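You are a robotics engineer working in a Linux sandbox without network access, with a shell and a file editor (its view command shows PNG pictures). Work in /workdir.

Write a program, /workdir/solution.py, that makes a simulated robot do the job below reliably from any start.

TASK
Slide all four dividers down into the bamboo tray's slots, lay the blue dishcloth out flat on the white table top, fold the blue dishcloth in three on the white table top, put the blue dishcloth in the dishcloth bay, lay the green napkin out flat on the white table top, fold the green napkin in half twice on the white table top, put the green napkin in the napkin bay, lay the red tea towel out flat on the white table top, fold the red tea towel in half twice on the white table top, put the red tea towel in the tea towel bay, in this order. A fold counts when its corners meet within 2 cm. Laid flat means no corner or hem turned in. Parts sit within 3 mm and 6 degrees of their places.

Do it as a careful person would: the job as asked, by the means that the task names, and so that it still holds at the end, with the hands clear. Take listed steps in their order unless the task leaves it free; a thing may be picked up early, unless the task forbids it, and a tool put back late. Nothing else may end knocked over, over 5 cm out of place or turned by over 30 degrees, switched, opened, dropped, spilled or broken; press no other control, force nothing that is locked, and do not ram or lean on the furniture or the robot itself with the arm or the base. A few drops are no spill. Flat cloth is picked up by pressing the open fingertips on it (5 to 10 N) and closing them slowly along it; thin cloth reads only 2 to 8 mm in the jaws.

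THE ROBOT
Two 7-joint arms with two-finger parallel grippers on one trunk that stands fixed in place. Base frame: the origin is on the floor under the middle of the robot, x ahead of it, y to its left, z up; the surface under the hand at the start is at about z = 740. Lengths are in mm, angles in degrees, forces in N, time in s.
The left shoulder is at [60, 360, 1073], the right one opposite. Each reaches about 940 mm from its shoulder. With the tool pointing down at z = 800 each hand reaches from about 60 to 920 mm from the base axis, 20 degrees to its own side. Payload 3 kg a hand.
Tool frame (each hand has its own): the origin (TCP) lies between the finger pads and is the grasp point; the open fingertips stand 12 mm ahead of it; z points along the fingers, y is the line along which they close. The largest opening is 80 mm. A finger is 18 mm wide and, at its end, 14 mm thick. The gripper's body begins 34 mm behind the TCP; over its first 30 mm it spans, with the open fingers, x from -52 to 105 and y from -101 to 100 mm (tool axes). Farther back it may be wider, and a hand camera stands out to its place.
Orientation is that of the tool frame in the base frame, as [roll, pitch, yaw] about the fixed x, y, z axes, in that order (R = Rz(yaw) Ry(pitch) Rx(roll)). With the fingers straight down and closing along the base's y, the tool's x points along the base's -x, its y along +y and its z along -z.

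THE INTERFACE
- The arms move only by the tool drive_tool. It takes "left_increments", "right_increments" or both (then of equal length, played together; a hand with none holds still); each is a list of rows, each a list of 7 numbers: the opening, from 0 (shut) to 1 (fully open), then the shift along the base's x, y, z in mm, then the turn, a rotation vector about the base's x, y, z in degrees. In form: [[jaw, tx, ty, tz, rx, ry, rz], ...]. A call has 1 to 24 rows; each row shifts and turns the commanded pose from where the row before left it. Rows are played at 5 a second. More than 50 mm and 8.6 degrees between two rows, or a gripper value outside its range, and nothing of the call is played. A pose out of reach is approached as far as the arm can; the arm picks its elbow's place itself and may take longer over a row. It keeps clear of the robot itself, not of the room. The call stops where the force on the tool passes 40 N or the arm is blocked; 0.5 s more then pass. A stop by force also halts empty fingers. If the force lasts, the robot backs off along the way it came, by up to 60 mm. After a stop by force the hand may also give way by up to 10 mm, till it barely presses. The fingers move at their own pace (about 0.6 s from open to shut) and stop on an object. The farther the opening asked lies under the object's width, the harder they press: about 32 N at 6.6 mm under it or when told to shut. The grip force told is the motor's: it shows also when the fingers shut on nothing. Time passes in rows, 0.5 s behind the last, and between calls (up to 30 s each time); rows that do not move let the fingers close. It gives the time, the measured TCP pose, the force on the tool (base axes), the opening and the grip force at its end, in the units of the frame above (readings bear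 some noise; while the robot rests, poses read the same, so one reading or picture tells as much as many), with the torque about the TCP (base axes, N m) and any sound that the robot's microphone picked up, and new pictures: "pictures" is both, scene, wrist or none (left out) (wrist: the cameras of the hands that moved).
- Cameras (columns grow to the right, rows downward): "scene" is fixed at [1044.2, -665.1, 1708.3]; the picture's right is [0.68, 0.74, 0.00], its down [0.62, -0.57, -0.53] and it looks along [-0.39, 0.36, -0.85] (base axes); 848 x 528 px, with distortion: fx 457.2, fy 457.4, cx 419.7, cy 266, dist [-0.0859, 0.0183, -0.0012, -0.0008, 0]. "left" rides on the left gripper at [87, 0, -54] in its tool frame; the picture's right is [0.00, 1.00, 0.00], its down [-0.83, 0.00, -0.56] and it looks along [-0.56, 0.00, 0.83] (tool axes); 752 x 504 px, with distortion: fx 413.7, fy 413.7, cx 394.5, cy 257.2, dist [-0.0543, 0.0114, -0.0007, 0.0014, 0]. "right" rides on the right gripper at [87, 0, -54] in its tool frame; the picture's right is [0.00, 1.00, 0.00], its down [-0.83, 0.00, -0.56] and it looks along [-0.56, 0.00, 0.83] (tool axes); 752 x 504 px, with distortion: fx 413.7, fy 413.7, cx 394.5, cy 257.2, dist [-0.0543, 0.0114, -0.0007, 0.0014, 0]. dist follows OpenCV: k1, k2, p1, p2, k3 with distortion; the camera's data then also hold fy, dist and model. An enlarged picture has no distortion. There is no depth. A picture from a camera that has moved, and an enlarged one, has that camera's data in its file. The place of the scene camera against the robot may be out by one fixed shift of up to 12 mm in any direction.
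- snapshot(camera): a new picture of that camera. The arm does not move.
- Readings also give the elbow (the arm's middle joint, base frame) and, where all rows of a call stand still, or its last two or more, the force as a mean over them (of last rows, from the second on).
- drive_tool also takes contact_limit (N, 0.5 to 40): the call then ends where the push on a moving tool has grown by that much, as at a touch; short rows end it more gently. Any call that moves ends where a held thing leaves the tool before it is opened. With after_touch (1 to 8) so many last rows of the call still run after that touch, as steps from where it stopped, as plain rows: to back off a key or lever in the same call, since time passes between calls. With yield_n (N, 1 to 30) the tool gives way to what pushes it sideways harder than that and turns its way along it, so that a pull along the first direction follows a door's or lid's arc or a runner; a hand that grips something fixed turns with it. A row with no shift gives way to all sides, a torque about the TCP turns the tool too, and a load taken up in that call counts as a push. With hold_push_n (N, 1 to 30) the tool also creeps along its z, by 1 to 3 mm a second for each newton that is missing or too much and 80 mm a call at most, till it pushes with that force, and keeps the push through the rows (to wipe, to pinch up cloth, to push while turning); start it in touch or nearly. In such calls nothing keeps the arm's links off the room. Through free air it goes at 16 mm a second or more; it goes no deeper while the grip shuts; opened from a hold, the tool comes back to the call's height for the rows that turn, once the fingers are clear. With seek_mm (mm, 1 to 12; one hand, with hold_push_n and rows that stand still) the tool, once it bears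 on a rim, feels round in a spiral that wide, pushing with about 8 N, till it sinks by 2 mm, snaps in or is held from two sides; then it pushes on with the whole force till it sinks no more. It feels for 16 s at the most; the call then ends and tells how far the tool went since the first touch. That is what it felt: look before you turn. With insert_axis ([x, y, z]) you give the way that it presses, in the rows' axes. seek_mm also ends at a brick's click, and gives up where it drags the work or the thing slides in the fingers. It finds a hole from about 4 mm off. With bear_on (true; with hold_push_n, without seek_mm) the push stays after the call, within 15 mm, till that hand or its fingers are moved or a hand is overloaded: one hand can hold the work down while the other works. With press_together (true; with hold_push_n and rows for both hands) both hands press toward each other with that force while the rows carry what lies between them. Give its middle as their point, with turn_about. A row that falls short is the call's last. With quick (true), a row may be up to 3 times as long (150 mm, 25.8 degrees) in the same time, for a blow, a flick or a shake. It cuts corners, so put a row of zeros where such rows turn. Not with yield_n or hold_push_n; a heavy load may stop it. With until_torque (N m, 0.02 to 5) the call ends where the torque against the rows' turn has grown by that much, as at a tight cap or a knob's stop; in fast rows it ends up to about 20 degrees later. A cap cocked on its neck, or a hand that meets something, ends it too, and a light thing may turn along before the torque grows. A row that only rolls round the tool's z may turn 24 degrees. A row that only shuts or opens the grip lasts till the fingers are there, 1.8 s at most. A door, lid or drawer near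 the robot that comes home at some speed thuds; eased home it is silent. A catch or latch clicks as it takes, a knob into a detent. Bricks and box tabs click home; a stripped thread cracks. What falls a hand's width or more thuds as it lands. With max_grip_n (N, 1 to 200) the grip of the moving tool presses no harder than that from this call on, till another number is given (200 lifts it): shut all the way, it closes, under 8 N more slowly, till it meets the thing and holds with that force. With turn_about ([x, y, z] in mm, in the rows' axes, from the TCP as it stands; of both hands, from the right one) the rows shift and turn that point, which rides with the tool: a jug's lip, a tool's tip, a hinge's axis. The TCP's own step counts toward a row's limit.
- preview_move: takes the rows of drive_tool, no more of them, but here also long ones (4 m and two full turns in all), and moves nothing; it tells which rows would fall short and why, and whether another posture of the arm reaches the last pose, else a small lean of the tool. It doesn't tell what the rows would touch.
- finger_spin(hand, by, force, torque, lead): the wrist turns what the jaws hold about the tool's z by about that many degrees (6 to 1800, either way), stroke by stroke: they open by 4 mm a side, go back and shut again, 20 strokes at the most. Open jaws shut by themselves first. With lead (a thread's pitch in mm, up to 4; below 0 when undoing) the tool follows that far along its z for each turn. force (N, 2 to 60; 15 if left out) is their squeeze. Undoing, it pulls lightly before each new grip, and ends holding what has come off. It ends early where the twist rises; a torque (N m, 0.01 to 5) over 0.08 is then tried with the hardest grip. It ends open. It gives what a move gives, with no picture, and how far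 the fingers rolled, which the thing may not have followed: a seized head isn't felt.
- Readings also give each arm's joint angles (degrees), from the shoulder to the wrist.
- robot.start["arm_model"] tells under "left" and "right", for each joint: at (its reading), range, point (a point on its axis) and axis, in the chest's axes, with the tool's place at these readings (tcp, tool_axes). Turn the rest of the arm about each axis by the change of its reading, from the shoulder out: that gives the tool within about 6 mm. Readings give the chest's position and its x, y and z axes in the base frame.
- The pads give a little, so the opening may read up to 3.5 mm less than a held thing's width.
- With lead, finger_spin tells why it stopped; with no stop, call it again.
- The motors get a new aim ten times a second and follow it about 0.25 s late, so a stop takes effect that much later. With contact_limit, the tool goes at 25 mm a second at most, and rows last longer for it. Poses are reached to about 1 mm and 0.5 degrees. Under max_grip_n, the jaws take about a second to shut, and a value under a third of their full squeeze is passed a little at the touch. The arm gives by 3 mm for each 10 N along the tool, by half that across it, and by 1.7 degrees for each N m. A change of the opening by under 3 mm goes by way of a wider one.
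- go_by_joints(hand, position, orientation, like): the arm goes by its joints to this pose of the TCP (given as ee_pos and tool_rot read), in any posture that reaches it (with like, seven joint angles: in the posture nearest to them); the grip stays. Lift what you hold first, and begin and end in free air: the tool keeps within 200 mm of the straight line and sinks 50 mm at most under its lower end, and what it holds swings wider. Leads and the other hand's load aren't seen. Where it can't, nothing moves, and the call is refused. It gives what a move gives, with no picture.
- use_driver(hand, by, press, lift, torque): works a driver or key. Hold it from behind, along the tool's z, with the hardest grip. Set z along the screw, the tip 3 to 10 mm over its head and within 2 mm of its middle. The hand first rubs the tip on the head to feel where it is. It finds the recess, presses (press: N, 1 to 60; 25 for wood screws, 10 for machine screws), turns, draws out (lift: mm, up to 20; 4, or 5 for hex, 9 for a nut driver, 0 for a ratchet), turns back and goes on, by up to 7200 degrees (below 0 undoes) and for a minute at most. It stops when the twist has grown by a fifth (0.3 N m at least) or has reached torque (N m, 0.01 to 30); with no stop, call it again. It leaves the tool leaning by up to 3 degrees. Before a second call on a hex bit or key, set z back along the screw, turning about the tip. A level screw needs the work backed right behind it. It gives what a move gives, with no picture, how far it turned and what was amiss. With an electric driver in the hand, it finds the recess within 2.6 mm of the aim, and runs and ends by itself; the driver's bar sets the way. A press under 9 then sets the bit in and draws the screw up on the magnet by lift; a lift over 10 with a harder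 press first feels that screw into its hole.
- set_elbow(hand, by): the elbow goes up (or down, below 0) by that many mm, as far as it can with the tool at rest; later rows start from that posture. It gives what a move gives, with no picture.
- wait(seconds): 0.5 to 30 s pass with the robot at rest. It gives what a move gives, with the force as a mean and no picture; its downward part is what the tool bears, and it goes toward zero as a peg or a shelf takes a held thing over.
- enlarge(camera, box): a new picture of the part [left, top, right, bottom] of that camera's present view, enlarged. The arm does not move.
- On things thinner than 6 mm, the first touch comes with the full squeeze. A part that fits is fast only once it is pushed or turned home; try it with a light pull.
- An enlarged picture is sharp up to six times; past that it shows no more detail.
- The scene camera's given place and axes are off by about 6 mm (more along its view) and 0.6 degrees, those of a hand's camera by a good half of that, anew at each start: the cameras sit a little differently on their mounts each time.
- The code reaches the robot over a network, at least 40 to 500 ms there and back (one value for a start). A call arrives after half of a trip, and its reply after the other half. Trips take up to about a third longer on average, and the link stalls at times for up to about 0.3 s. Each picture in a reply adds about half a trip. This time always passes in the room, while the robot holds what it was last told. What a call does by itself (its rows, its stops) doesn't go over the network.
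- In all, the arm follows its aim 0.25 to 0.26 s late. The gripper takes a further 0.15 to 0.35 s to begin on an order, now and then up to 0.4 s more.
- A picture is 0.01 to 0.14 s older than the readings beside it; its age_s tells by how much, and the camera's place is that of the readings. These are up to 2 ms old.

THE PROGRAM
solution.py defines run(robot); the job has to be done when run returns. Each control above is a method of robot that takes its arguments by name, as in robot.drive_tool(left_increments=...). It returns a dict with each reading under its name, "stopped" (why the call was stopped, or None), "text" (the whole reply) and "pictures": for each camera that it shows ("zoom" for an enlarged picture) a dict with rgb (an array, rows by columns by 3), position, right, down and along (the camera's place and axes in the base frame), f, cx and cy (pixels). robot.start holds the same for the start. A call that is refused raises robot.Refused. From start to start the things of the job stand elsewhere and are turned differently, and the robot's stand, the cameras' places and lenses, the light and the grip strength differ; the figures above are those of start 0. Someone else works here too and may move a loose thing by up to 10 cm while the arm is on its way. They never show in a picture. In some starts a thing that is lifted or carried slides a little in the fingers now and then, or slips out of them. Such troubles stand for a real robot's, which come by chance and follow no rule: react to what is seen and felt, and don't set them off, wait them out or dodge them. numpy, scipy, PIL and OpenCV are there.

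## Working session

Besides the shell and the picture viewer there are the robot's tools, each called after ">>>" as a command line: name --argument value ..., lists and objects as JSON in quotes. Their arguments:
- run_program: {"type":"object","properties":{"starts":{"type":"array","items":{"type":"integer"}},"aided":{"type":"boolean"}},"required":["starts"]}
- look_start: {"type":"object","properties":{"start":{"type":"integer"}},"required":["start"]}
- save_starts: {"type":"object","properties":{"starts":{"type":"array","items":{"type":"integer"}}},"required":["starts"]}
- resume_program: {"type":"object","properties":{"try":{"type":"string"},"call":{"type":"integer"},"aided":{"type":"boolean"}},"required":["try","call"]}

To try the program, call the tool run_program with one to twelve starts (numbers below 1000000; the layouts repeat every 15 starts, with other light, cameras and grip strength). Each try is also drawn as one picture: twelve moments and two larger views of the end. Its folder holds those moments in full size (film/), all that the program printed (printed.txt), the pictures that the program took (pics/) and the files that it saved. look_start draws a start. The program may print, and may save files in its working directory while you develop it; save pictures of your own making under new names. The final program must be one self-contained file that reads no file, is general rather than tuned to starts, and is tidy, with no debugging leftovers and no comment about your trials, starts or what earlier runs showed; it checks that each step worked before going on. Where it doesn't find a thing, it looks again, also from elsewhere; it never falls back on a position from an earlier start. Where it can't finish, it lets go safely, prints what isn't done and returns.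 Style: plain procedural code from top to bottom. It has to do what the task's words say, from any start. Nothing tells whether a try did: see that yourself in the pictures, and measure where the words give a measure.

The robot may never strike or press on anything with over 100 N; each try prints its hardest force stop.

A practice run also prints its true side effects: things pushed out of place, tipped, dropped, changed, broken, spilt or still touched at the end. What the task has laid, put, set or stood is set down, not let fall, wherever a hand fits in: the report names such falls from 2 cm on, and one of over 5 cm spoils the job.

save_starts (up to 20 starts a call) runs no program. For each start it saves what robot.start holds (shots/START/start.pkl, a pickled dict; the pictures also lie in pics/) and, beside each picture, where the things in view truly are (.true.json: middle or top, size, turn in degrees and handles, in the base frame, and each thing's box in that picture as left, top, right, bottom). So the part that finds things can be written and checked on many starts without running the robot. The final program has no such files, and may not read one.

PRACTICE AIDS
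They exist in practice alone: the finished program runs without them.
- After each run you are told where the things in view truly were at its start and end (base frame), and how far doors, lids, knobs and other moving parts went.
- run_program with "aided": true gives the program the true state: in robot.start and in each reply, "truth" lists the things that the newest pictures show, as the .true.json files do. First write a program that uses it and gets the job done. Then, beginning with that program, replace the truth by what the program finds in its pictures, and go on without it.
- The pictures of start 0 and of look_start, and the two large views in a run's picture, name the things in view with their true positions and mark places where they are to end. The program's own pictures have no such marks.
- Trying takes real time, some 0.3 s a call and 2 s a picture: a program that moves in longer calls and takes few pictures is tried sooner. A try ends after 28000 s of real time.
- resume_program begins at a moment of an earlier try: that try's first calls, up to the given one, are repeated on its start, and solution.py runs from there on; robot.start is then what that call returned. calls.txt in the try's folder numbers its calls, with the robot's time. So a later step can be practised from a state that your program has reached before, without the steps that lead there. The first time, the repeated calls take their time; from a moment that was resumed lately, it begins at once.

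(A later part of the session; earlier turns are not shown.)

```bash
cd /workdir && cat src/h_folding.py src/i_run.py
```

```text
# ---------------------------------------------------------------- folding a cloth and putting it in its bay

FARTHEST_BAY = 735.0


def bay_place(name, inward=TRAY_WIDTH / 2, z=TABLE):
    """A point on the middle line of the cloth's bay, this far in from the outside of the tray's left wall."""
    return placed(state["tray"], [BAYS[name][0] * state["way round"], TRAY_WIDTH / 2 - inward, z - TABLE])


def grip_across(corners, share, inset=11):
    """The poses for pinching a cloth at its left and right side, this share of the way along it; None if out of reach.

    inset is how far in from its side the right hand pinches."""
    right, left = corners[0] + share * (corners[1] - corners[0]), corners[3] + share * (corners[2] - corners[3])
    axis = axis_from(right, left)
    spots = {"left": at(left - 11 * heading(axis), TABLE), "right": at(right + inset * heading(axis), TABLE)}
    leans = hem_leans(axis, np.linalg.norm(spots["left"] - spots["right"]))
    poses = {hand: (spot, leaning(hand, spot, *leans[hand], most=36)) for hand, spot in spots.items()}
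    return poses if -15 < axis < 195 and all(R is not None for _, R in poses.values()) else None


def first_fold_grip(name, outline):
    """The poses for pinching a flat cloth to fold it along its long sides; None where it lies badly for that."""
    corners, (short, long) = quadrangle_of(outline), CLOTHS[name]["sides"]
    if CLOTHS[name]["thirds"]:
        return grip_across(corners, 2 / 3) if abs(axis_from(*corners[[0, 3]]) - 90) < 25 else None
    turned = [np.roll(corners, k, 0) for k in (0, 1, -1)]
    grips = [grip_across(c, 1 / 2 + state.get("bias", 5) / short) for c in turned if side_lengths(c)[3] > long - 30]
    return next((grip for grip in grips if grip), None)


def take_across(poses, gap, force):
    """Pinch with both hands and try the hold. Gives the span, the middle and the axis of the line between them, or None."""
    if not poses:
        return None
    if pinch(poses, dict.fromkeys(HANDS, gap), force):
        left, right = (at(position(hand) - over([0, 0], orientation(hand)), TABLE) for hand in HANDS)
        rise(HANDS, 10)
        note("across", [opening(h) for h in HANDS], left - poses["left"][0], right - poses["right"][0], [state["reply"][h + "_force"] for h in HANDS])
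        return np.linalg.norm(left - right) - 3, (left + right) / 2, axis_from(right, left)
    go(both(*[way(hand, jaw=gap, rows=5) for hand in HANDS]), hold_push_n=5)
    rise(HANDS)
    return None


def fold_in_three(name, outline, gap):
    """Carry the line two thirds of the way in over to the near hem, so that the cloth lies in three layers."""
    line = take_across(first_fold_grip(name, outline), gap, 8)
    if line:
        span, middle, axis = line
        third = CLOTHS[name]["sides"][0] / 3
        radius = third - gap / 2
        arc = ((15 - third, 18), (-0.4 * radius, 0.7 * radius), (0.3 * radius, 0.75 * radius), (0.75 * radius, 0.5 * radius), (radius - 3, 13))
        lay_crease(gap, axis + 90, *[hold(span, middle + (third + s) * heading(axis + 90), height, axis, speed=80) for s, height in arc])
    state["facing"] = 90
    return middle_of(outline)


def lay_crease(gap, outward, *ways):
    """Carry the pinched crease along the waypoints and undo the pinch; a cloth that has left one hand is just set down."""
    if both_hold():
        go(*ways)
        note("down", [(opening(h), state["reply"][h + "_force"]) for h in HANDS])
        watch("down", 70)
    if both_hold():
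        release(HANDS, outward, gap, state.get("sweep", 0))
    else:
        set_down_cloth()


def fold_once(name, outline, gap):
    """Lift the cloth by its middle line till both halves hang, and draw them down on the table, crease first.

    The strip is laid aslant, so that both hands fit at its middle."""
    short, place, back = CLOTHS[name]["sides"][0], work_place(665, 20), heading(-45)
    line = take_across(first_fold_grip(name, outline), gap, 8)
    if line:
        span, middle, axis = line
        free, crease = (short - gap) / 2, place - (short / 4 - gap / 2) * back
        start = crease + (free + 45) * back
        go(*swing(span, (middle, free + 25, axis), (start, free + 25, 45), speed=130), hold(span, start, free + 15, 45, rows=4))
        path = ((free + 20, free - 10), (free / 2 + 32, free / 2 + 5), (40, 25), (0, 7))
        lay_crease(gap, 135, *[hold(span, crease + s * back, height, 45, speed=120) for s, height in path])
    return place


def fold_again(name, outline, gap):
    """Lift the strip by its middle, and draw both halves over the table's near edge, which lays them on one another."""
    edge, long = state["edge"], CLOTHS[name]["sides"][1]
    crease = work_place(np.clip(bay_place(name)[0], edge + long / 2 + 50, FARTHEST_BAY - 15))
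    line = take_across(grip_across(seen_along(quadrangle_of(outline), 45), 1 / 2, 20), gap, 9)
    if line:
        span, middle, axis = line
        height, brink, low = (long - gap) / 2 + 25, work_place(edge - 115), state.get("low", 3)
        go(*swing(span, (middle, height, axis), (work_place(580), height, 90), speed=130))
        watch("lifted", 80)
        lay_crease(gap, 0, hold(span, brink, height, 90, speed=200), hold(span, brink, low, 90, speed=200), hold(span, brink, low, 90, rows=2),
                   hold(span, work_place(edge + 25), low, 90, speed=100), hold(span, work_place(edge + 60), low + 7, 90, speed=130),
                   hold(span, crease, low + 6, 90, speed=130))
    state["facing"] = 180
    return crease - [long / 4, 0, 0]


def take_crease(edge, inward):
    """Pinch a folded cloth at the middle of its last crease: one finger rests on it, the other pushes the crease to that."""
    gap, u = 40, heading(inward)
    if press_on({"right": (edge + 12 * u, tool(inward - 90))}, {"right": gap}, 3):
        p = aim("right")[0]
        go(way("right", jaw=gap * 7 / 8), way("right", p + 14 * u, jaw=0, rows=7), way("right", p + 16 * u),
           way("right", rows=2), hold_push_n=3)
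    note("crease", position("right"), opening("right"), state["reply"]["stopped"])
    return has_cloth("right")


def tow(name, inward, trail):
    """Tow the held cloth over the table and the tray's wall into its bay.

    The hand turns as the cloth trails behind it, and swings wide to bring the tail in line with the bay."""
    p, R, _ = aim("right")
    offset, tail = yaw_and_swing("right", R)[0] - inward, at(p, TABLE) + trail * heading(inward)
    end, across = TRAY_WIDTH / 2 + 0.45 * trail + 5, heading(state["tray"][3])
    depths, heights = (-100, -25, 30, 0.6 * end, end - 25, end), (p[2] - TABLE + 16, 90, 90, 63, 38, 24)
    ways, p = [way("right", p + 12 * UP, speed=60)], at(p, TABLE)
    depth = TRAY_WIDTH / 2 - own_axes(state["tray"], p)[1]
    while depth < end - 1:
        wide = np.clip(0.6 * (bay_place(name) - tail) @ across, -45, 45) * np.clip(-depth / 120, 0, 1)
        p = p + min(23, end - depth) * unit(bay_place(name, depth + 60) + wide * across - p)
        depth, tail = TRAY_WIDTH / 2 - own_axes(state["tray"], p)[1], p + trail * unit(tail - p)
        ways.append(way("right", p + np.interp(depth, depths, heights) * UP, tool(bearing(tail - p) + offset), speed=120))
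    go(*ways)
    state["facing"] = yaw_and_swing("right", orientation("right"))[0] - offset
    watch("towed", 70)


def put_in_bay(name, near):
    """Bring the bay within reach, and tow the folded cloth into it."""
    if locate_tray() is not None and bay_place(name)[0] > FARTHEST_BAY + 10:
        slide_tray(state["tray"] - [bay_place(name)[0] - FARTHEST_BAY, 0, 0, 0, 0, 0])
        locate_tray()
    outline, _ = find_cloth(name, near, 380)
    if outline is None:
        return
    corners = seen_along(quadrangle_of(outline), state["facing"])
    edge, tail = at(corners[[0, 3]].mean(0), TABLE), at(corners[[1, 2]].mean(0), TABLE)
    inward, length = bearing(tail - edge) % 360, np.linalg.norm(tail - edge)
    if CLOTHS[name]["thirds"]:
        if pinch({"right": (edge + 20 * heading(inward), tool(inward))}, {"right": 80}, 9):
            tow(name, inward, length - 20)
        let_go(["right"], 50)
    else:
        if take_crease(edge, inward):
            tow(name, inward, length - 30)
        release(["right"], state["facing"] - 180, 40)


def fits_size(outline, width, length, slack):
    """Whether an outline is a rectangle of this size, closely enough for the corners of its layers to meet."""
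    corners = quadrangle_of(outline)
    sides = side_lengths(corners)
    misfits = [sides - [a, b, a, b] for a, b in ((width, length), (length, width))]
    return any(-20 * slack < m.min() and m.max() < 14 * slack for m in misfits) and max(departure(outline, corners)) < 14 * slack


def stage_of(name, outline, slack):
    """How far a cloth has come, as far as its outline tells."""
    short, long = CLOTHS[name]["sides"]
    folded = (short / 3, long) if CLOTHS[name]["thirds"] else (short / 2, long / 2)
    if inside_tray(outline).any():
        in_bay = (np.abs((outline - bay_place(name)) @ axes_of(state["tray"]))[:, :2] < [BAYS[name][1] / 2 + 8, 156]).all()
        return "in its bay" if in_bay and fits_size(outline, *folded, slack + 0.4) else "crumpled"
    if fits_size(outline, *folded, slack):
        return "folded"
    if fits_size(outline, short / 2, long, slack + 0.2):
        return "folded once"
    return "flat" if is_flat(name, outline) else "crumpled"


def put_away(name):
    """Lay a cloth flat, fold it and put it in its bay. A step that fails is repeated; a spoilt fold is begun anew."""
    stages = ["crumpled", "flat"] + ["folded once"] * (not CLOTHS[name]["thirds"]) + ["folded", "in its bay"]
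    stage, near, repeats, setbacks = "crumpled", work_place(700, 250), 0, 0
    while stage != "in its bay" and setbacks < 6:
        if stage == "crumpled":
            outline = lay_out_flat(name, near, setbacks > 0)
        else:
            if stage == "folded":
                put_in_bay(name, near)
                near = bay_place(name)
            elif stage == "folded once":
                near = fold_again(name, outline, 56 + 7 * repeats)
            elif CLOTHS[name]["thirds"]:
                near = fold_in_three(name, outline, CLOTHS[name]["gap"] + 5 * repeats)
            else:
                near = fold_once(name, outline, CLOTHS[name]["gap"] + 5 * repeats)
            outline, _ = find_cloth(name, near, 400)
        if outline is None:
            break
        shown, near = stage_of(name, outline, 1 + 0.12 * setbacks), middle_of(outline)
        shot("%s > %s" % (stage, shown), outline, marks=quadrangle_of(outline), fold=True)
        if shown == stages[stages.index(stage) + 1]:
            stage, repeats = shown, 0
        elif shown == stage and repeats < 2:
            repeats += 1
        else:
            stage, repeats, setbacks = "crumpled", 0, setbacks + 1
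    return stage


# ---------------------------------------------------------------- the job

def do_job(undone):
    """Work through the job in its order, striking each step that is done from the list."""
    if not survey():
        return
    state["home"] = state["tray"].copy()
    filled = put_in_dividers()
    put_tray_back()
    if not filled:
        return
    undone.pop(0)
    calibrate_left_camera()
    names = list(CLOTHS)
    for k, name in enumerate(names):
        clear_work_area(names[k + 1:])
        if put_away(name) != "in its bay":
            break
        undone.pop(0)
    put_tray_back()


def run(robot):
    begin(robot)
    undone = ["slide the dividers into the tray's slots"] + [f"lay out and fold the {name} and put it in its bay" for name in CLOTHS]
    try:
        do_job(undone)
    except robot.Refused as refusal:
        print("Stopped, since a move was refused:", refusal)
    set_down_cloth()
    go(both(*map(park, HANDS)))
    for step in undone:
        print("Not done:", step)
```

```bash
cd /workdir && cat src/a_motion.py src/b_camera.py src/e_outline.py
```

```text
import itertools
import math

import cv2
import numpy as np
from scipy import ndimage, optimize
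from scipy.spatial.transform import Rotation

# Lengths are in mm, angles in degrees, forces in N; places are in the robot's base frame.
HANDS = ("left", "right")
DOWN = np.diag([-1.0, 1.0, -1.0])
UP = np.array([0.0, 0.0, 1.0])
SHOULDER = {"left": np.array([60.0, 360.0, 1073.0]), "right": np.array([60.0, -360.0, 1073.0])}
CAMERA_IN_TOOL = np.array([87.0, 0.0, -54.0])
CAMERA_PITCH = 34.3
FINGERTIP = 12.0
TABLE = 740.0

state = {}


# ---------------------------------------------------------------- geometry

def unit(v):
    return np.asarray(v, float) / max(np.linalg.norm(v), 1e-9)


def heading(angle):
    return np.array([math.cos(math.radians(angle)), math.sin(math.radians(angle)), 0.0])


def bearing(v):
    return math.degrees(math.atan2(v[1], v[0]))


def wrap(angle, period=360.0):
    return (angle + period / 2) % period - period / 2


def turn(axis, angle):
    return Rotation.from_rotvec(unit(axis) * angle, degrees=True).as_matrix()


def at(p, z):
    return np.array([p[0], p[1], z], float)


def tool(yaw, lean=0.0, toward=0.0):
    """Fingers down, turned by yaw, their tips then swung by lean toward the given bearing."""
    return turn(heading(toward - 90), lean) @ turn(UP, yaw) @ DOWN


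def reach_margin(hand, p, R):
    """How much farther the arm could stretch at this tool pose."""
    flange = np.asarray(p) - 207 * R[:, 2] - SHOULDER[hand]
    along = flange @ R[:, 2]
    return 700 - math.hypot(along, np.linalg.norm(flange - along * R[:, 2]) - 88)


# ---------------------------------------------------------------- motion

def position(hand):
    return np.array(state["reply"][hand + "_ee_pos"], float)


def orientation(hand):
    return Rotation.from_euler("xyz", state["reply"][hand + "_tool_rot"], degrees=True).as_matrix()


def opening(hand):
    return state["reply"][hand + "_grip_width"]


def aim(hand):
    return state["aim"][hand]


def take_reply(reply):
    """Keep the newest readings, and hold the tracked aim of each hand close to where it really is."""
    state["reply"] = reply
    for hand in HANDS:
        p, R, jaw = aim(hand)
        miss = position(hand) - p
        twist = Rotation.from_matrix(orientation(hand) @ R.T).as_rotvec()
        gain = 1.0 if np.linalg.norm(miss) > 2.5 or np.linalg.norm(twist) > 0.02 else 0.3
        state["aim"][hand] = (p + gain * miss, Rotation.from_rotvec(gain * twist).as_matrix() @ R, jaw)
    return reply


def way(hand, p=None, R=None, jaw=None, speed=240.0, rows=1):
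    """A waypoint of one hand; what is left out stays as it is. jaw is the opening in mm."""
    return {hand: (p, R, jaw), "speed": speed, "rows": rows}


def both(*ways):
    """Waypoints of different hands, to be reached together."""
    joined = {key: value for w in ways for key, value in w.items()}
    return {**joined, "speed": min(w["speed"] for w in ways), "rows": max(w["rows"] for w in ways)}


def yaw_and_swing(hand, R):
    """An orientation as a turn about the vertical, within the wrist's range, followed by a swing of the fingers."""
    quaternion = Rotation.from_matrix(R @ DOWN).as_quat()
    middle = 40.0 if hand == "right" else -40.0
    yaw = middle + wrap(2 * bearing(quaternion[[3, 2]]) - middle)
    return np.r_[yaw, Rotation.from_matrix(R @ tool(yaw).T).as_rotvec(degrees=True)]


def go(*ways, pictures=None, tries=3, **options):
    """Drive through the waypoints in as few calls as possible; a plain move that falls short is taken up again."""
    hands = [h for h in HANDS if any(h in w for w in ways)]
    quick = any(w["speed"] > 250 for w in ways)
    now = dict(state["aim"])
    steps = []
    for w in ways:
        legs, count = {}, w["rows"]
        for h in hands:
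            goal = [now[h][i] if v is None else v for i, v in enumerate(w.get(h, (None,) * 3))]
            legs[h] = [np.r_[p, yaw_and_swing(h, R), jaw] for p, R, jaw in (now[h], goal)]
            change = legs[h][1] - legs[h][0]
            count = max(count, math.ceil(np.linalg.norm(change[:3]) * 5 / w["speed"] - 1e-6),
                        math.ceil(1.1 * np.linalg.norm(change[3:7]) / (8.0 * max(1.0, w["speed"] / 250))))
        for k in range(count):
            rows = {}
            for h, (first, last) in legs.items():
                v = first + (last - first) * (k + 1) / count
                R = Rotation.from_rotvec(v[4:7], degrees=True).as_matrix() @ tool(v[3])
                spin = Rotation.from_matrix(R @ now[h][1].T).as_rotvec(degrees=True)
                rows[h] = [float(np.clip(v[7] / 80, 0, 1)), *map(float, v[:3] - now[h][0]), *map(float, spin)]
                now[h] = (v[:3], R, v[7])
            steps.append((rows, dict(now)))
    for first in range(0, len(steps), 24):
        part = steps[first:first + 24]
        arguments = {h + "_increments": [rows[h] for rows, _ in part] for h in hands}
        if pictures and first + 24 >= len(steps):
            arguments["pictures"] = pictures
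        state["aim"] = {**state["aim"], **{h: part[-1][1][h] for h in hands}}
        reply = take_reply(state["robot"].drive_tool(**arguments, **options, **({"quick": True} if quick else {})))
        if reply["stopped"]:
            break
        misses = [max(np.linalg.norm(position(h) - aims[h][0]) for h in hands) for _, aims in part]
        if misses[-1] > 15 and tries > 1 and not options:
            note("short", np.round(misses), tries)
            rest = steps[first + int(np.argmin(misses)):]
            return go(*[both(*[way(h, *aims[h]) for h in hands]) for _, aims in rest], pictures=pictures, tries=tries - 1)
    return reply


def begin(robot):
    state.update(robot=robot, reply=robot.start, aim={}, filled=[], mount={h: np.zeros(6) for h in HANDS})
    for hand in HANDS:
        shut = robot.start[hand + "_finger_force"] > 5
        state["aim"][hand] = (position(hand), orientation(hand), 0.0 if shut else min(opening(hand), 80.0))


def camera_pose(p, yaw, tilt=0.0):
    """The tool pose that puts a hand's camera at p, looking down; tilt swings its view toward yaw."""
    R = tool(yaw, tilt - CAMERA_PITCH, yaw)
    return np.asarray(p, float) - R @ CAMERA_IN_TOOL, R


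def park(hand):
    side = 1 if hand == "left" else -1
    return way(hand, [420, 470 * side, 1050], tool(0), speed=450)


def unwind(hand):
    """Bring an arm whose shoulder has wound itself round back to its plain posture; the hand has to be in free air."""
    if abs(state["reply"][hand + "_joint angles"][2]) > 60:
        note("unwind", hand, state["reply"][hand + "_joint angles"])
        try:
            take_reply(state["robot"].go_by_joints(hand=hand, position=[630, 340 if hand == "left" else -340, 1010],
                                                   orientation=[180, 0, 180], like=[0, 10, 0, 115, 0, 55, 0]))
        except state["robot"].Refused:
            pass


def viewpoint(hand, target, height, yaw, tilts=(0, 12, 24, 34)):
    """A tool pose in reach from which the camera has the target in view, as steeply as can be."""
    inward = unit(at(SHOULDER[hand] - at(target, 0), 0))
    for shift in range(0, 600, 20):
        for tilt in tilts:
            eye = at(target, TABLE + height) - heading(yaw) * height * math.tan(math.radians(tilt)) * 0.85
            p, R = camera_pose(eye + shift * inward, yaw, tilt)
            if reach_margin(hand, p, R) > 8:
                return p, R
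    return p, R


# ---------------------------------------------------------------- cameras

def project(cam, points):
    """Pixel coordinates of points of the base frame."""
    d = np.asarray(points, float) - cam["position"]
    depth = np.maximum(d @ cam["along"], 1.0)
    x, y = np.clip(d @ cam["right"] / depth, -1.4, 1.4), np.clip(d @ cam["down"] / depth, -1.4, 1.4)
    if cam.get("dist") is not None:
        k1, k2, p1, p2, k3 = cam["dist"]
        r2 = x * x + y * y
        gain = 1 + r2 * (k1 + r2 * (k2 + r2 * k3))
        x, y = (x * gain + 2 * p1 * x * y + p2 * (r2 + 2 * x * x),
                y * gain + p1 * (r2 + 2 * y * y) + 2 * p2 * x * y)
    return np.stack([cam["f"] * x + cam["cx"], cam.get("fy", cam["f"]) * y + cam["cy"]], -1)


def sample(image, pixels, outside=0):
    """Values of a picture at an array of pixel coordinates."""
    pixels = np.asarray(pixels, np.float32)
    grid = pixels.reshape(-1, pixels.shape[-2], 2)
    values = cv2.remap(image, grid, None, cv2.INTER_LINEAR, borderValue=(outside,) * 3)
    return values.reshape(pixels.shape[:-1] + image.shape[2:])


def plane_grid(box, z, step=1.0):
    """Points of a level plane; rows run along x and columns along y."""
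    xs, ys = np.meshgrid(np.arange(box[0], box[1], step), np.arange(box[2], box[3], step), indexing="ij")
    return np.stack([xs, ys, np.full_like(xs, z, dtype=float)], -1)


def remounted(cam, mount):
    """The camera shifted and turned in its own axes by three lengths and three angles."""
    axes = np.column_stack([cam["right"], cam["down"], cam["along"]])
    turned = axes @ Rotation.from_rotvec(mount[3:], degrees=True).as_matrix()
    return {**cam, "position": cam["position"] + axes @ mount[:3],
            "right": turned[:, 0], "down": turned[:, 1], "along": turned[:, 2]}


def finger_mask(cam, gap):
    """The pixels of a hand's camera that its own fingers may cover."""
    c, s = math.cos(math.radians(CAMERA_PITCH)), math.sin(math.radians(CAMERA_PITCH))
    own = {**cam, "position": CAMERA_IN_TOOL, "right": np.array([0.0, 1.0, 0.0]),
           "down": np.array([-c, 0.0, -s]), "along": np.array([-s, 0.0, c])}
    mask = np.zeros(cam["rgb"].shape[:2], np.uint8)
    for side in (-1, 1):
        corners = [(x, side * (gap / 2 + y), z) for x in (-12, 12)
                   for y, z in ((-4, 14), (17, 14), (-4, -10), (18, -3), (4, -30), (38, -30))]
        cv2.fillConvexPoly(mask, cv2.convexHull(np.int32(project(own, corners))), 1)
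    return mask > 0


def make_view(cam, valid):
    """A picture with the table's colour taken as white; valid marks the pixels that can be trusted."""
    rgb = cam["rgb"].astype(np.float32) + 4
    spread = np.log(rgb.max(2) / rgb.min(2))
    light = rgb.mean(2)
    bright = valid & (light > 0.6 * np.percentile(light[valid], 90)) & (rgb.max(2) < 250)
    pale = bright & (spread < np.clip(np.percentile(np.r_[spread[bright], 0], 15) + 0.1, 0.33, 0.55))
    white = np.median(rgb[pale], 0) if pale.sum() > 2000 else np.full(3, np.percentile(light, 90))
    colour = (rgb / white).astype(np.float32)
    logs = np.log(cv2.GaussianBlur(colour, (0, 0), 0.7))
    return {**cam, "colour": colour, "logs": logs, "valid": valid.astype(np.float32)}


def view_of(hand):
    """The newest picture of a hand's camera, ready for measuring."""
    cam = remounted(state["reply"]["pictures"][hand], state["mount"][hand])
    return make_view(cam, ~finger_mask(cam, opening(hand)))


def scene_view(corners):
    """A new picture of the scene camera, ready for measuring the part of the table within these corners."""
    cam = state["robot"].snapshot(camera="scene")["pictures"]["scene"]
    return make_view(cam, cv2.fillConvexPoly(np.zeros(cam["rgb"].shape[:2], np.uint8), np.int32(project(cam, corners)), 1) > 0)


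def look(hand, target, height, yaw, *others, tilts=(0, 12, 24, 34)):
    """Bring a hand's camera over the target and take a picture; others are waypoints of the other hand."""
    go(both(way(hand, *viewpoint(hand, target, height, yaw, tilts), 80, speed=450), *others), pictures="wrist")
    return view_of(hand)


def seen(view, points):
    return sample(view["valid"], project(view, points)) > 0.99


def hue_and_depth(logs):
    """The hue (0 is red, 45 orange, 90 yellow) and the depth of a colour, whatever the light on it."""
    red, yellow = logs[..., 0] - logs[..., 1], logs[..., 1] - logs[..., 2]
    return np.degrees(np.arctan2(yellow, red)), np.hypot(red, yellow)


def is_bamboo(logs):
    hue, depth = hue_and_depth(logs)
    return (hue > 47) & (hue < 80) & (depth > 0.3)


def is_walnut(logs, yellowest=44):
    hue, depth = hue_and_depth(logs)
    return (hue > 8) & (hue < yellowest) & (depth > 0.17)


def is_table(logs):
    return (np.ptp(logs, axis=-1) < 0.22) & (logs.mean(-1) > -1.1)


def table_map(views, box, z, step, test):
    """Per point of a level plane, the share of the pictures showing it in which it passes the test; nan if none does."""
    grid = plane_grid(box, z, step)
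    votes, count = 0.0, 0.0
    for view in views:
        pixels = project(view, grid)
        shown = sample(view["valid"], pixels) > 0.99
        votes, count = votes + shown * test(sample(view["logs"], pixels)), count + shown
    return np.where(count > 0, votes / np.maximum(count, 1), np.nan)


# ---------------------------------------------------------------- seeing the cloths

# For each cloth: the range of its hue, the least depth of its colour, its short and long side, the length of outline
# that gives a hem's direction, the fingers' gap that pinches up one layer, and whether it is to be folded in three.
CLOTHS = {
    "blue dishcloth": {"hue": (-160, -100), "depth": 0.24, "sides": (250, 250), "leg": 12, "gap": 49, "thirds": True},
    "green napkin": {"hue": (105, 165), "depth": 0.2, "sides": (250, 250), "leg": 12, "gap": 42, "thirds": False},
    "red tea towel": {"hue": (-20, 20), "depth": 0.15, "sides": (260, 370), "leg": 24, "gap": 42, "thirds": False},
}


def colour_test(name):
    def test(logs):
        hue, depth = hue_and_depth(logs)
        low, high = CLOTHS[name]["hue"]
        return (hue > low) & (hue < high) & (depth > CLOTHS[name]["depth"]) & (logs.max(-1) > -1.7)
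    return test


def outline_of(view, name, z=TABLE + 2):
    """The cloth's outline, anticlockwise in steps of 1 mm, and for each point whether the picture is cut off there."""
    x, y = view["position"][:2]
    box = (state["edge"] - 90, 1160, max(y - 620, state["tray"][1] - 200), min(y + 620, state["tray"][1] + 1120))
    pixels = project(view, plane_grid(box, z))
    shown = sample(view["valid"], pixels) > 0.99
    mask = cv2.morphologyEx(np.uint8(colour_test(name)(sample(view["logs"], pixels)) & shown), cv2.MORPH_OPEN, np.ones((2, 2)))
    if name == "red tea towel":
        mask = cv2.morphologyEx(mask, cv2.MORPH_CLOSE, cv2.getStructuringElement(cv2.MORPH_ELLIPSE, (45, 45)))
    contours = cv2.findContours(mask, cv2.RETR_EXTERNAL, cv2.CHAIN_APPROX_NONE)[0]
    if not contours or max(map(cv2.contourArea, contours)) < 600:
        return None, None
    cells = max(contours, key=cv2.contourArea)[:, 0, ::-1]
    cut = cv2.erode(np.uint8(shown), np.ones((7, 7)), borderValue=0)[tuple(cells.T)] == 0
    points = ndimage.gaussian_filter1d(cells + [box[0] - 0.5, box[2] - 0.5], 1.0, axis=0, mode="wrap")
    run = np.r_[0, np.cumsum(np.linalg.norm(np.diff(points, axis=0), axis=1))]
    steps = np.arange(0, run[-1] + 0.5)
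    outline = np.column_stack([np.interp(steps, run, points[:, 0]), np.interp(steps, run, points[:, 1]), 0 * steps + z])
    return outline, np.interp(steps, run, cut) > 0


def area_of(outline):
    return cv2.contourArea(np.float32(outline[:, :2]))


def middle_of(outline):
    moments = cv2.moments(np.float32(outline[:, :2]))
    return np.array([moments["m10"] / moments["m00"], moments["m01"] / moments["m00"], TABLE])


def corners_of(outline, cut, span=12):
    """The outline's corners, those most like a true corner of the cloth first.

    Each has its tip, the bearing that leads from there into the cloth, its angle and its rating from 0 to 1."""
    def shifted(k):
        return np.roll(outline, -k, 0)

    ahead, behind = shifted(9) - outline, outline - shifted(-9)
    bend = np.degrees(np.arctan2(np.cross(behind, ahead)[:, 2], (ahead * behind).sum(1)))
    peaks = (bend == ndimage.maximum_filter1d(bend, 17, mode="wrap")) & (bend > 35)
    corners = []
    for i in np.flatnonzero(peaks & ~ndimage.maximum_filter1d(cut, 21, mode="wrap")):
        lines, straight = [], []
        for side in (1, -1):
            leg = outline.take(i + side * np.arange(3, 60), 0, mode="wrap")
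            start, direction = leg[:span].mean(0), unit(leg[span - 3:span + 1].mean(0) - leg[:4].mean(0))
            astray = np.abs(np.cross(leg - start, direction)[:, 2]) > span / 12 + 0.12 * np.arange(len(leg))
            lines.append((start, direction))
            straight.append(3 + np.r_[astray, True].argmax())
        (a, u), (b, v) = lines
        angle = (bearing(v) - bearing(u)) % 360
        if 10 < angle < 150:
            tip = a + u * np.cross(b - a, v)[2] / np.cross(u, v)[2]
            blunt = np.linalg.norm(outline - tip, axis=1).min() * math.sin(math.radians(angle / 2)) / 0.7
            rating = (math.exp(-((angle - 88) / (45 if angle < 88 else 25)) ** 2) * math.exp(-(max(blunt - span / 10, 0) / 1.8) ** 2)
                      * min(1, min(straight) / 28) * min(1, 0.4 + sum(straight) / 150))
            corners.append({"tip": outline[i], "inward": bearing(u) + angle / 2, "angle": angle, "rating": rating})
    return sorted(corners, key=lambda c: -c["rating"])


def covers(outline, points):
    """Whether each point lies within the outline."""
    origin = outline[:, :2].min(0) - 2
    mask = np.zeros(np.int32(np.ptp(outline[:, :2], axis=0) + 5), np.uint8)
    cv2.fillPoly(mask, [np.int32(outline[:, 1::-1] - origin[::-1] + 0.5)], 1)
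    cells = np.clip(np.int32(np.asarray(points)[..., :2] - origin + 0.5), 0, np.array(mask.shape) - 1)
    return mask[cells[..., 0], cells[..., 1]] > 0


def quadrangle_of(outline):
    """The corners (near right, far right, far left, near left) in which the outline's four sides would meet."""
    box = np.array([at(p, outline[0, 2]) for p in cv2.boxPoints(cv2.minAreaRect(np.float32(outline[:, :2])))])
    box = box[np.argsort([bearing(p - box.mean(0)) for p in box])]
    box = np.roll(box, -np.argmin(box[:, 0] + box[:, 1]), 0)
    for _ in range(2):
        sides = np.roll(box, -1, 0) - box
        lengths = np.linalg.norm(sides, axis=1)
        along = ((outline[:, None] - box) * sides).sum(2) / lengths ** 2
        nearest = np.abs(np.cross(outline[:, None] - box, sides)[..., 2] / lengths).argmin(1)
        lines = []
        for k in range(4):
            points = outline[(nearest == k) & (np.abs(along[:, k] - 0.5) < 0.44), :2]
            if len(points) < 10:
                return box
            line = cv2.fitLine(np.float32(points), cv2.DIST_HUBER, 1.5, 0.01, 0.01).ravel()
            lines.append((at(line[2:], outline[0, 2]), at(line[:2], 0)))
        crossings = [(a, u, b, v, np.cross(u, v)[2]) for (a, u), (b, v) in zip(lines[-1:] + lines[:-1], lines)]
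        if min(abs(c[4]) for c in crossings) < 0.5:
            return box
        box = np.array([a + u * np.cross(b - a, v)[2] / sine for a, u, b, v, sine in crossings])
    return box


def side_lengths(corners):
    """The lengths of the right, far, left and near side."""
    return np.linalg.norm(np.roll(corners, -1, 0) - corners, axis=1)


def departure(outline, corners):
    """How far the outline strays from the quadrangle, and the quadrangle's corners from the outline."""
    polygon = np.float32(corners[:, :2])
    astray = max(abs(cv2.pointPolygonTest(polygon, tuple(map(float, p[:2])), True)) for p in outline[::3])
    return astray, max(np.linalg.norm(outline - c, axis=1).min() for c in corners)


def seen_along(corners, direction):
    """The same corners, beginning with the side that runs most nearly along this bearing."""
    sides = np.roll(corners, -1, 0) - corners
    return np.roll(corners, -np.argmax(sides @ heading(direction) / side_lengths(corners)), 0)


def inner_points(outline):
    """Points of the table within the outline, and how far in each of them is."""
    low, high = outline.min(0) - 4, outline.max(0) + 4
    grid = plane_grid((low[0], high[0], low[1], high[1]), TABLE, 2.0)
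    depths = 2 * ndimage.distance_transform_edt(covers(outline, grid))
    return grid[depths > 0], depths[depths > 0]
```

```bash
cd /workdir && cat dev.py exp6.py exp7.py exp8.py build.py ed.py
```

```text
"""Development helpers: loads the source parts into one namespace and logs the calls."""
import glob, time, json, os, pickle
import numpy as np, cv2
def load_src(ns, parts=None):
    for f in sorted(glob.glob('/workdir/src/*.py')):
        if parts is None or os.path.basename(f)[0] in parts:
            exec(compile(open(f).read(), f, 'exec'), ns)
class Logged:
    def __init__(s, robot):
        s.r = robot; s.start = robot.start; s.Refused = robot.Refused; s.t0 = time.time(); s.n = 0; s.now = 0; s.cap = 1e9
        s.log = open('calls.log', 'w'); s.truth = robot.start.get('truth')
    def __getattr__(s, name):
        def call(**kw):
            if s.now > s.cap: raise Cap()
            r = getattr(s.r, name)(**kw); s.n += 1; s.now = r.get('time') or s.now
            if r.get('truth'): s.truth = r['truth']
            opts = {k: v for k, v in kw.items() if 'increments' not in k}
            hs = [h for h in ('left', 'right') if h + '_increments' in kw]
            nrows = len(kw[hs[0] + '_increments']) if hs else 0
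            line = '%d real %.0f sim %s %s rows %d %s' % (s.n, time.time() - s.t0, r.get('time'), name, nrows, opts)
            for h in hs:
                line += ' | %s %s %s f %s w %s' % (h[0], r[h + '_ee_pos'], r[h + '_tool_rot'], r.get(h + '_mean force', r[h + '_force']), r[h + '_grip_width']) + ' j ' + str([round(a) for a in r[h + '_joint angles']])
            if hs:
                tail = r['text'].split('chest axes')[-1].split('\n', 1)
                if len(tail) > 1: line += ' || ' + tail[1].replace('\n', ' / ')[:170]
                odd = [l for l in r['text'].split('chest axes')[0].split('\n') if l and not l.startswith(('time', 'left_', 'right_', 'chest')) and 'joints allow' not in l]
                if odd: line += ' ## ' + ' / '.join(odd)[:250]
            s.log.write(line + '\n'); s.log.flush()
            return r
        return call
def things(truth, name): return [t for t in truth if t['name'] == name]
def load(f):
    c = json.load(open(f[:-4] + '.json'))
    c = {k: (np.array(v) if isinstance(v, list) else v) for k, v in c.items()}
    c['rgb'] = cv2.imread(f)[..., ::-1].copy()
    return c
def top(ns, cam, box, z=742, step=1.0, grid=True):
    im = ns['sample'](cam['rgb'], ns['project'](cam, ns['plane_grid'](box, z, step)))[..., ::-1].copy()
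    if grid:
        for x in range(int(np.ceil(box[0] / 50) * 50), int(box[1]), 50):
            r = int((x - box[0]) / step); cv2.putText(im, str(x), (0, r + 4), 0, 0.35, (0, 0, 255), 1)
            for y in range(int(np.ceil(box[2] / 50) * 50), int(box[3]), 50):
                c = int((y - box[2]) / step); cv2.drawMarker(im, (c, r), (0, 0, 0), cv2.MARKER_CROSS, 3)
        for y in range(int(np.ceil(box[2] / 50) * 50), int(box[3]), 50):
            cv2.putText(im, str(y), (int((y - box[2]) / step) - 10, 10), 0, 0.35, (0, 0, 255), 1)
    return im
def quiet(ns):
    """Send the program's prints to notes.txt."""
    import builtins
    f = open('notes.txt', 'w'); np.set_printoptions(precision=2, suppress=True, linewidth=200)
    def p(*a):
        r = ns['state'].get('robot'); builtins.print('[%s]' % getattr(r, 'n', ''), *a, file=f, flush=True)
    ns['print'] = p; cv2.setNumThreads(1)
def draw(ns, view, outline, corners=(), marks=(), text='', half=None):
    c = (outline.min(0) + outline.max(0)) / 2; h = half or max(np.ptp(outline, axis=0).max() / 2 + 25, 130)
    box = (c[0] - h, c[0] + h, c[1] - h, c[1] + h); k = 2 * h / 460
    im = top(ns, view, box, 742, k)
    px = lambda p: (int((p[1] - box[2]) / k), int((p[0] - box[0]) / k))
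    for p in outline[::3]: cv2.circle(im, px(p), 0, (0, 255, 255))
    for q in corners:
        if q['rating'] > 0.04:
            cv2.line(im, px(q['tip']), px(q['tip'] - 10 * ns['heading'](q['inward'])), (0, 0, 0), 1)
            cv2.putText(im, '%d/%d' % (q['rating'] * 100, q['angle']), px(q['tip'] - 14 * ns['heading'](q['inward']) - [0, 10, 0]), 0, 0.45, (160, 0, 160), 1)
    for p in marks: cv2.circle(im, px(p), 8, (0, 200, 255), 2)
    cv2.putText(im, text, (30, 30), 0, 0.55, (0, 0, 0), 2)
    return im[:460, :460]
class Cap(Exception): pass
def dump_dividers(ns):
    """Practice only: get the dividers out of the work area by the true state."""
    st, go, way, tool, at = ns['state'], ns['go'], ns['way'], ns['tool'], ns['at']
    y = st['tray'][1]
    for rep in range(3):
        ns['look']('right', (640, y + 330), 480, 90)
        ds = [d for d in things(st['robot'].truth, 'tray divider') if d['centre'][1] > y + 200 and d['centre'][2] > 700]
        if not ds: break
        for d in sorted(ds, key=lambda d: d['centre'][0]):
            p = at(d['centre'], max(d['centre'][2] + 10, 754)); a = d['yaw'] % 180
            lean = next((l for l in range(0, 40, 2) if ns['reach_margin']('right', p, tool(a, l, a - 90)) > 0), 40)
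            R = tool(a, lean, a - 90)
            go(way('right', p - 70 * R[:, 2], R, 44 if d['centre'][2] > 755 else 70, speed=600), way('right', p, speed=200), way('right', jaw=0))
            go(way('right', p + [-20, 0, 100], speed=300), way('right', [560 + 10 * ds.index(d), y - 200, 880], tool(0), speed=600), way('right', jaw=70))
def bin_cloth(ns, name, to=None):
    st, go, way, at = ns['state'], ns['go'], ns['way'], ns['at']
    t = things(st['robot'].start['truth'], name)[0]; p = at(t['centre'], 760)
    h = 'left' if to is not None else 'right'
    if h == 'right' and ns['reach_margin'](h, p, ns['DOWN']) < -30:
        bin_cloth(ns, name, np.array([620., 0, 0])); p = np.array([620., 0, 760])
    yaw = ns['tool'](-90 * ns['SIDE'][h])
    go(ns['both'](ns['carry'](h, p + [0, 0, 90], yaw, jaw=70, speed=500), ns['park'](ns['OTHER'][h])), ns['carry'](h, p + [0, 0, 6], yaw, speed=150), way(h, jaw=0))
    to = np.array([560 + 170 * (name[0] == 'g'), st['tray'][1] - 255, 0]) if to is None else to
    go(ns['carry'](h, at(p, 990), yaw), ns['carry'](h, at(to, 990), yaw, speed=400), ns['carry'](h, at(to, 835), yaw), way(h, jaw=70), ns['carry'](h, at(to, 950), yaw, speed=400))
def sweep_dividers(ns):
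    """Practice only: shove the dividers off the near edge, by the true state."""
    st, go, way, tool, at = ns['state'], ns['go'], ns['way'], ns['tool'], ns['at']
    y = st['tray'][1]
    ds = [d for d in things(st['robot'].start['truth'], 'tray divider')]
    for rep in range(3):
        if not ds: break
        d = max(ds, key=lambda d: d['centre'][0]); x = d['centre'][0] + abs(np.cos(np.radians(d['yaw']))) * 60 + 30
        yy = d['centre'][1] if rep else np.mean([e['centre'][1] for e in ds])
        R = ns['reaching']('right', np.array([x, yy, 775]), tool(0))
        go(way('right', [x, yy, 850], R, 80, speed=600), way('right', [x, yy, 772], speed=300), way('right', [min(x, 780), yy, 770], tool(0), speed=240), way('right', [435, yy, 770], speed=240), way('right', [435, yy, 900], speed=600))
        ns['look']('right', (640, y + 330), 480, 90)
        ds = [d for d in things(st['robot'].truth, 'tray divider') if d['centre'][1] > y + 190 and d['centre'][2] > 700]

def resumed(ns, robot, edge=460, y=-505):
    robot = Logged(robot); ns['begin'](robot); st = ns['state']
    st.update(edge=edge, tray=np.array([752., y, 740, 0, 0, 0]), drop=5, n=0, k=0, bite=0, press=7, watch=lambda tag: None); st['way round'] = 1
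    return robot
def zoom(ns, p, half=110):
    st = ns['state']; cam = st['scene']; c = ns['project'](cam, np.array(p, float))
    r = st['robot'].enlarge(camera='scene', box=[int(max(c[0] - half, 0)), int(max(c[1] - half * 0.62, 0)), int(min(c[0] + half, 848)), int(min(c[1] + half * 0.62, 528))])
    st['z'] = st.get('z', 0) + 1
    cv2.imwrite('z%02d.png' % st['z'], r['pictures']['zoom']['rgb'][..., ::-1])
def restore(ns, folder):
    """Practice only: the calibration that an earlier try printed."""
    import re
    st = ns['state']
    for line in open('/workdir/runs/%s/notes.txt' % folder):
        groups = [np.array(g.split(), float) for g in re.findall(r'\[([-0-9. e]+)\]', line)[1:]]
        if ' calibrated ' in line:
            st['tray'] = groups[0]; st['mount']['right'] = groups[1]; st['edge'] = float(line.split()[-1])
        elif re.match(r'\[\d+\] left \d+ \[', line): st['mount']['left'] = groups[0]

def hooks(ns, to_file=True):
    """note, shot and watch for the development lines of src/."""
    import builtins
    st = ns['state']; f = open('notes.txt', 'w') if to_file else None
    np.set_printoptions(precision=1, suppress=True, linewidth=250, legacy='1.25'); cv2.setNumThreads(1)
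    def tidy(a):
        if isinstance(a, (float, np.floating)): return round(float(a), 2)
        if isinstance(a, dict): return {k: tidy(v) for k, v in a.items()}
        if isinstance(a, (list, tuple)): return [tidy(v) for v in a]
        return a
    def note(*a):
        builtins.print('[%s %.0f]' % (getattr(st.get('robot'), 'n', ''), st['reply']['time']), *map(tidy, a), file=f, flush=True)
    plain = ns['view_of']
    def view_of(hand):
        st['view'] = plain(hand); return st['view']
    def shot(tag, outline, corners=(), marks=(), fold=False):
        if outline is None: return note('shot', tag, None)
        st['n'] = st.get('n', 0) + 1; q = ns['quadrangle_of'](outline)
        note('shot', st['n'], tag, 'area', round(ns['area_of'](outline)), 'at', q.mean(0)[:2], ns['side_lengths'](q), np.array(ns['departure'](outline, q)))
        if 'view' in st:
            cv2.imwrite('%s%02d.png' % ('f' if fold else 'r', st['n']), draw(ns, st['view'], outline, corners, marks, '%s %s' % (st.get('k', ''), tag), 110 if fold and np.ptp(outline, axis=0).max() < 205 else None))
    def watch(tag, half):
        if tag not in st.get('watched', ()): return
        if 'scene' not in st: st['scene'] = st['robot'].snapshot(camera='scene')['pictures']['scene']
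        hs = [h for h in ns['HANDS'] if ns['aim'](h)[2] < 5] or ns['HANDS']
        p = np.mean([ns['position'](h) for h in hs], 0); p[2] = (p[2] + 740) / 2
        zoom(ns, p, half); note('watch', tag, st['z'], [ns['opening'](h) for h in hs])
    def close_up(p, half, tag):
        hand = [h for h in ns['HANDS'] if h in st['reply'].get('pictures', {})]
        if 'view' not in st or not st.get('close ups'): return
        hand = min(ns['HANDS'], key=lambda h: np.linalg.norm(ns['position'](h) - st['view']['position']))
        c = ns['project'](st['view'], np.array(p, float)); c = np.clip(c, [half, half * 0.67], [752 - half, 504 - half * 0.67])
        r = st['robot'].enlarge(camera=hand, box=[int(c[0] - half), int(c[1] - half * 0.67), int(c[0] + half), int(c[1] + half * 0.67)])
        cv2.imwrite('c%02d%s.png' % (st['n'], tag), r['pictures']['zoom']['rgb'][..., ::-1])
    ns.update(close_up=close_up, flaw=lambda p: close_up(p, 70, 'w'))
    ns.update(note=note, print=note, view_of=view_of, shot=shot, watch=watch)

def drop_cloth(ns, name):
    """Practice only: get a cloth out of the way, wherever it is."""
    st, go, way, at = ns['state'], ns['go'], ns['way'], ns['at']
    ns['set_down_cloth']()
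    for _ in range(2):
        outline, _ = ns['see_cloth'](name, ns['work_place'](650), 520)
        if outline is None: return
        h = ns['take_heap'](outline, outline.mean(0))
        if h:
            p, R, _ = ns['aim'](h); to = np.array([330., 150 * ns['SIDE'][h], 0])
            go(ns['carry'](h, at(p, 960), R), ns['carry'](h, at(to, 960), R), way(h, at(to, 820)), way(h, jaw=70), way(h, at(to, 1000)))
            return
import sys, time, os, traceback
sys.path.insert(0, '/workdir')
import dev
dev.load_src(globals()); dev.hooks(globals())
def run(robot):
    robot = dev.Logged(robot); begin(robot)
    k = state['k'] = int(os.getcwd().split('start')[-1])
    names = list(CLOTHS); n = k % 3; name = names[n]
    state['watched'] = ('taut', 'laid', 'lifted', 'down', 'towed')
    try:
        survey(); state['home'] = state['tray'].copy()
        robot.cap = 520
        try:
            note('DIVIDERS', put_in_dividers()); put_tray_back()
        except dev.Cap:
            robot.cap = 1e9; note('DIVIDERS capped'); let_go(HANDS)
        robot.cap = 1e9
        calibrate_left_camera()
        for other in names[:n]: dev.bin_cloth(globals(), other)
        robot.cap = min(robot.now + 480, 900)
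        note('CLOTH', name)
        clear_work_area(names[1:] if n < 2 else [])
        note('RESULT', put_away(name))
        put_tray_back()
    except dev.Cap:
        note('CAPPED')
    except Exception:
        note(traceback.format_exc())
import sys, time, os, traceback
sys.path.insert(0, '/workdir')
import dev
dev.load_src(globals()); dev.hooks(globals())
def attempt(robot, seconds, step, *args):
    robot.cap = robot.now + seconds
    try:
        return step(*args)
    except dev.Cap:
        note('CAPPED')
    except Exception:
        note(traceback.format_exc())
    finally:
        robot.cap = 1e9
def run(robot):
    robot = dev.Logged(robot); begin(robot)
    k = state['k'] = int(os.getcwd().split('start')[-1])
    names = list(CLOTHS)
    state['watched'] = ('held', 'lifted', 'down', 'towed')
    survey(); state['home'] = state['tray'].copy()
    done = attempt(robot, 420, put_in_dividers); note('DIVIDERS', done)
    if not done: let_go(HANDS)
    attempt(robot, 100, put_tray_back); attempt(robot, 100, calibrate_left_camera)
    for n, name in enumerate(names):
        if robot.now > 1330: break
        note('CLOTH', name)
        attempt(robot, 150, clear_work_area, names[n + 1:])
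        result = attempt(robot, min(430, 1500 - robot.now), put_away, name); note('RESULT', name, result)
        if result != 'in its bay' and n < 2: attempt(robot, 60, dev.drop_cloth, globals(), name)
    attempt(robot, 60, set_down_cloth); attempt(robot, 60, put_tray_back); go(both(*map(park, HANDS)))
import sys, time, os, traceback
sys.path.insert(0, '/workdir')
import dev
dev.load_src(globals()); dev.hooks(globals())
def inspect(name, near, tag):
    outline, _ = find_cloth(name, near, 400)
    shown = stage_of(name, outline, 1.0)
    shot('%s > %s' % (tag, shown), outline, marks=quadrangle_of(outline), fold=True)
    close_up(middle_of(outline), 0.62 * np.ptp(outline, axis=0).max() + 40, 't')
    return outline, shown
def cycles(robot, name, k):
    near, layered = work_place(700, 250), False
    for cycle in range(9):
        state.update({'bias': (2, 5, 8)[(k // 2 + cycle) % 3], 'sweep': (0, 30)[(k // 2 + cycle) % 2], 'low': 2 if name[0] == 'g' else 4,
                      'lay speed': (200, 450)[(k // 4 + cycle) % 2]})
        note('VARIANT', {v: state[v] for v in ('bias', 'sweep', 'lay speed')})
        outline = lay_out_flat(name, near, layered); layered = True
        if outline is None: return
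        robot.cap += 70
        shot('crumpled > flat', outline, marks=quadrangle_of(outline), fold=True)
        if name[0] == 'b':
            outline, shown = inspect(name, fold_in_three(name, outline, 49), 'flat')
        else:
            outline, shown = inspect(name, fold_once(name, outline, 42), 'flat')
            if shown == 'folded once':
                outline, shown = inspect(name, fold_again(name, outline, 56), 'folded once')
                corner = quadrangle_of(outline)[0]
                look('right', corner + [25, 25, 0], 170, 45, tilts=(48,)); close_up(corner + [35, 35, 0], 230, 'o')
        robot.cap -= 70
        near = middle_of(outline)
def run(robot):
    robot = dev.Logged(robot); begin(robot)
    k = state['k'] = int(os.getcwd().split('start')[-1])
    names = list(CLOTHS); n = 0 if k % 12 >= 10 else 1 + k % 2; name = names[n]
    state['watched'] = ('lifted', 'down'); state['close ups'] = True
    try:
        survey(); state['home'] = state['tray'].copy()
        dev.sweep_dividers(globals())
        calibrate_left_camera()
        for other in names[:n]: dev.bin_cloth(globals(), other)
        robot.cap = 640
        note('CLOTH', name)
        clear_work_area(names[n + 1:])
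        cycles(robot, name, k)
    except dev.Cap:
        note('CAPPED')
    except Exception:
        note(traceback.format_exc())
"""Builds the self-contained program from src/, without the development lines."""
import glob, re, sys, ast
text = ''.join(open(f).read() for f in sorted(glob.glob('/workdir/src/*.py')))
text = ''.join(l for l in text.splitlines(True) if not re.match(r'\s*(note|shot|watch|flaw)\(', l))
tree = ast.parse(text)
names = [n.name for n in tree.body if isinstance(n, ast.FunctionDef)] + [t.id for n in tree.body if isinstance(n, ast.Assign) for t in ast.walk(n.targets[0]) if isinstance(t, ast.Name)]
print('unused:', [n for n in names if len(re.findall(r'\b%s\b' % n, text)) < 2], 'twice:', {n for n in names if names.count(n) > 1}, 'lines', text.count('\n'))
open(sys.argv[1] if len(sys.argv) > 1 else '/workdir/final.py', 'w').write(text)
import re
def sub(path, old, new):
    t=open(path).read(); assert t.count(old)==1,(path,old[:60],t.count(old)); open(path,'w').write(t.replace(old,new))
def func(path, name, new):
    t=open(path).read()
    m=re.search(r'^def %s\(.*?(?=^\n\n(?:def |# |[A-Z])|\Z)'%name,t,re.S|re.M); assert m,(name)
    open(path,'w').write(t[:m.start()]+new.strip('\n')+'\n'+t[m.end():])
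```

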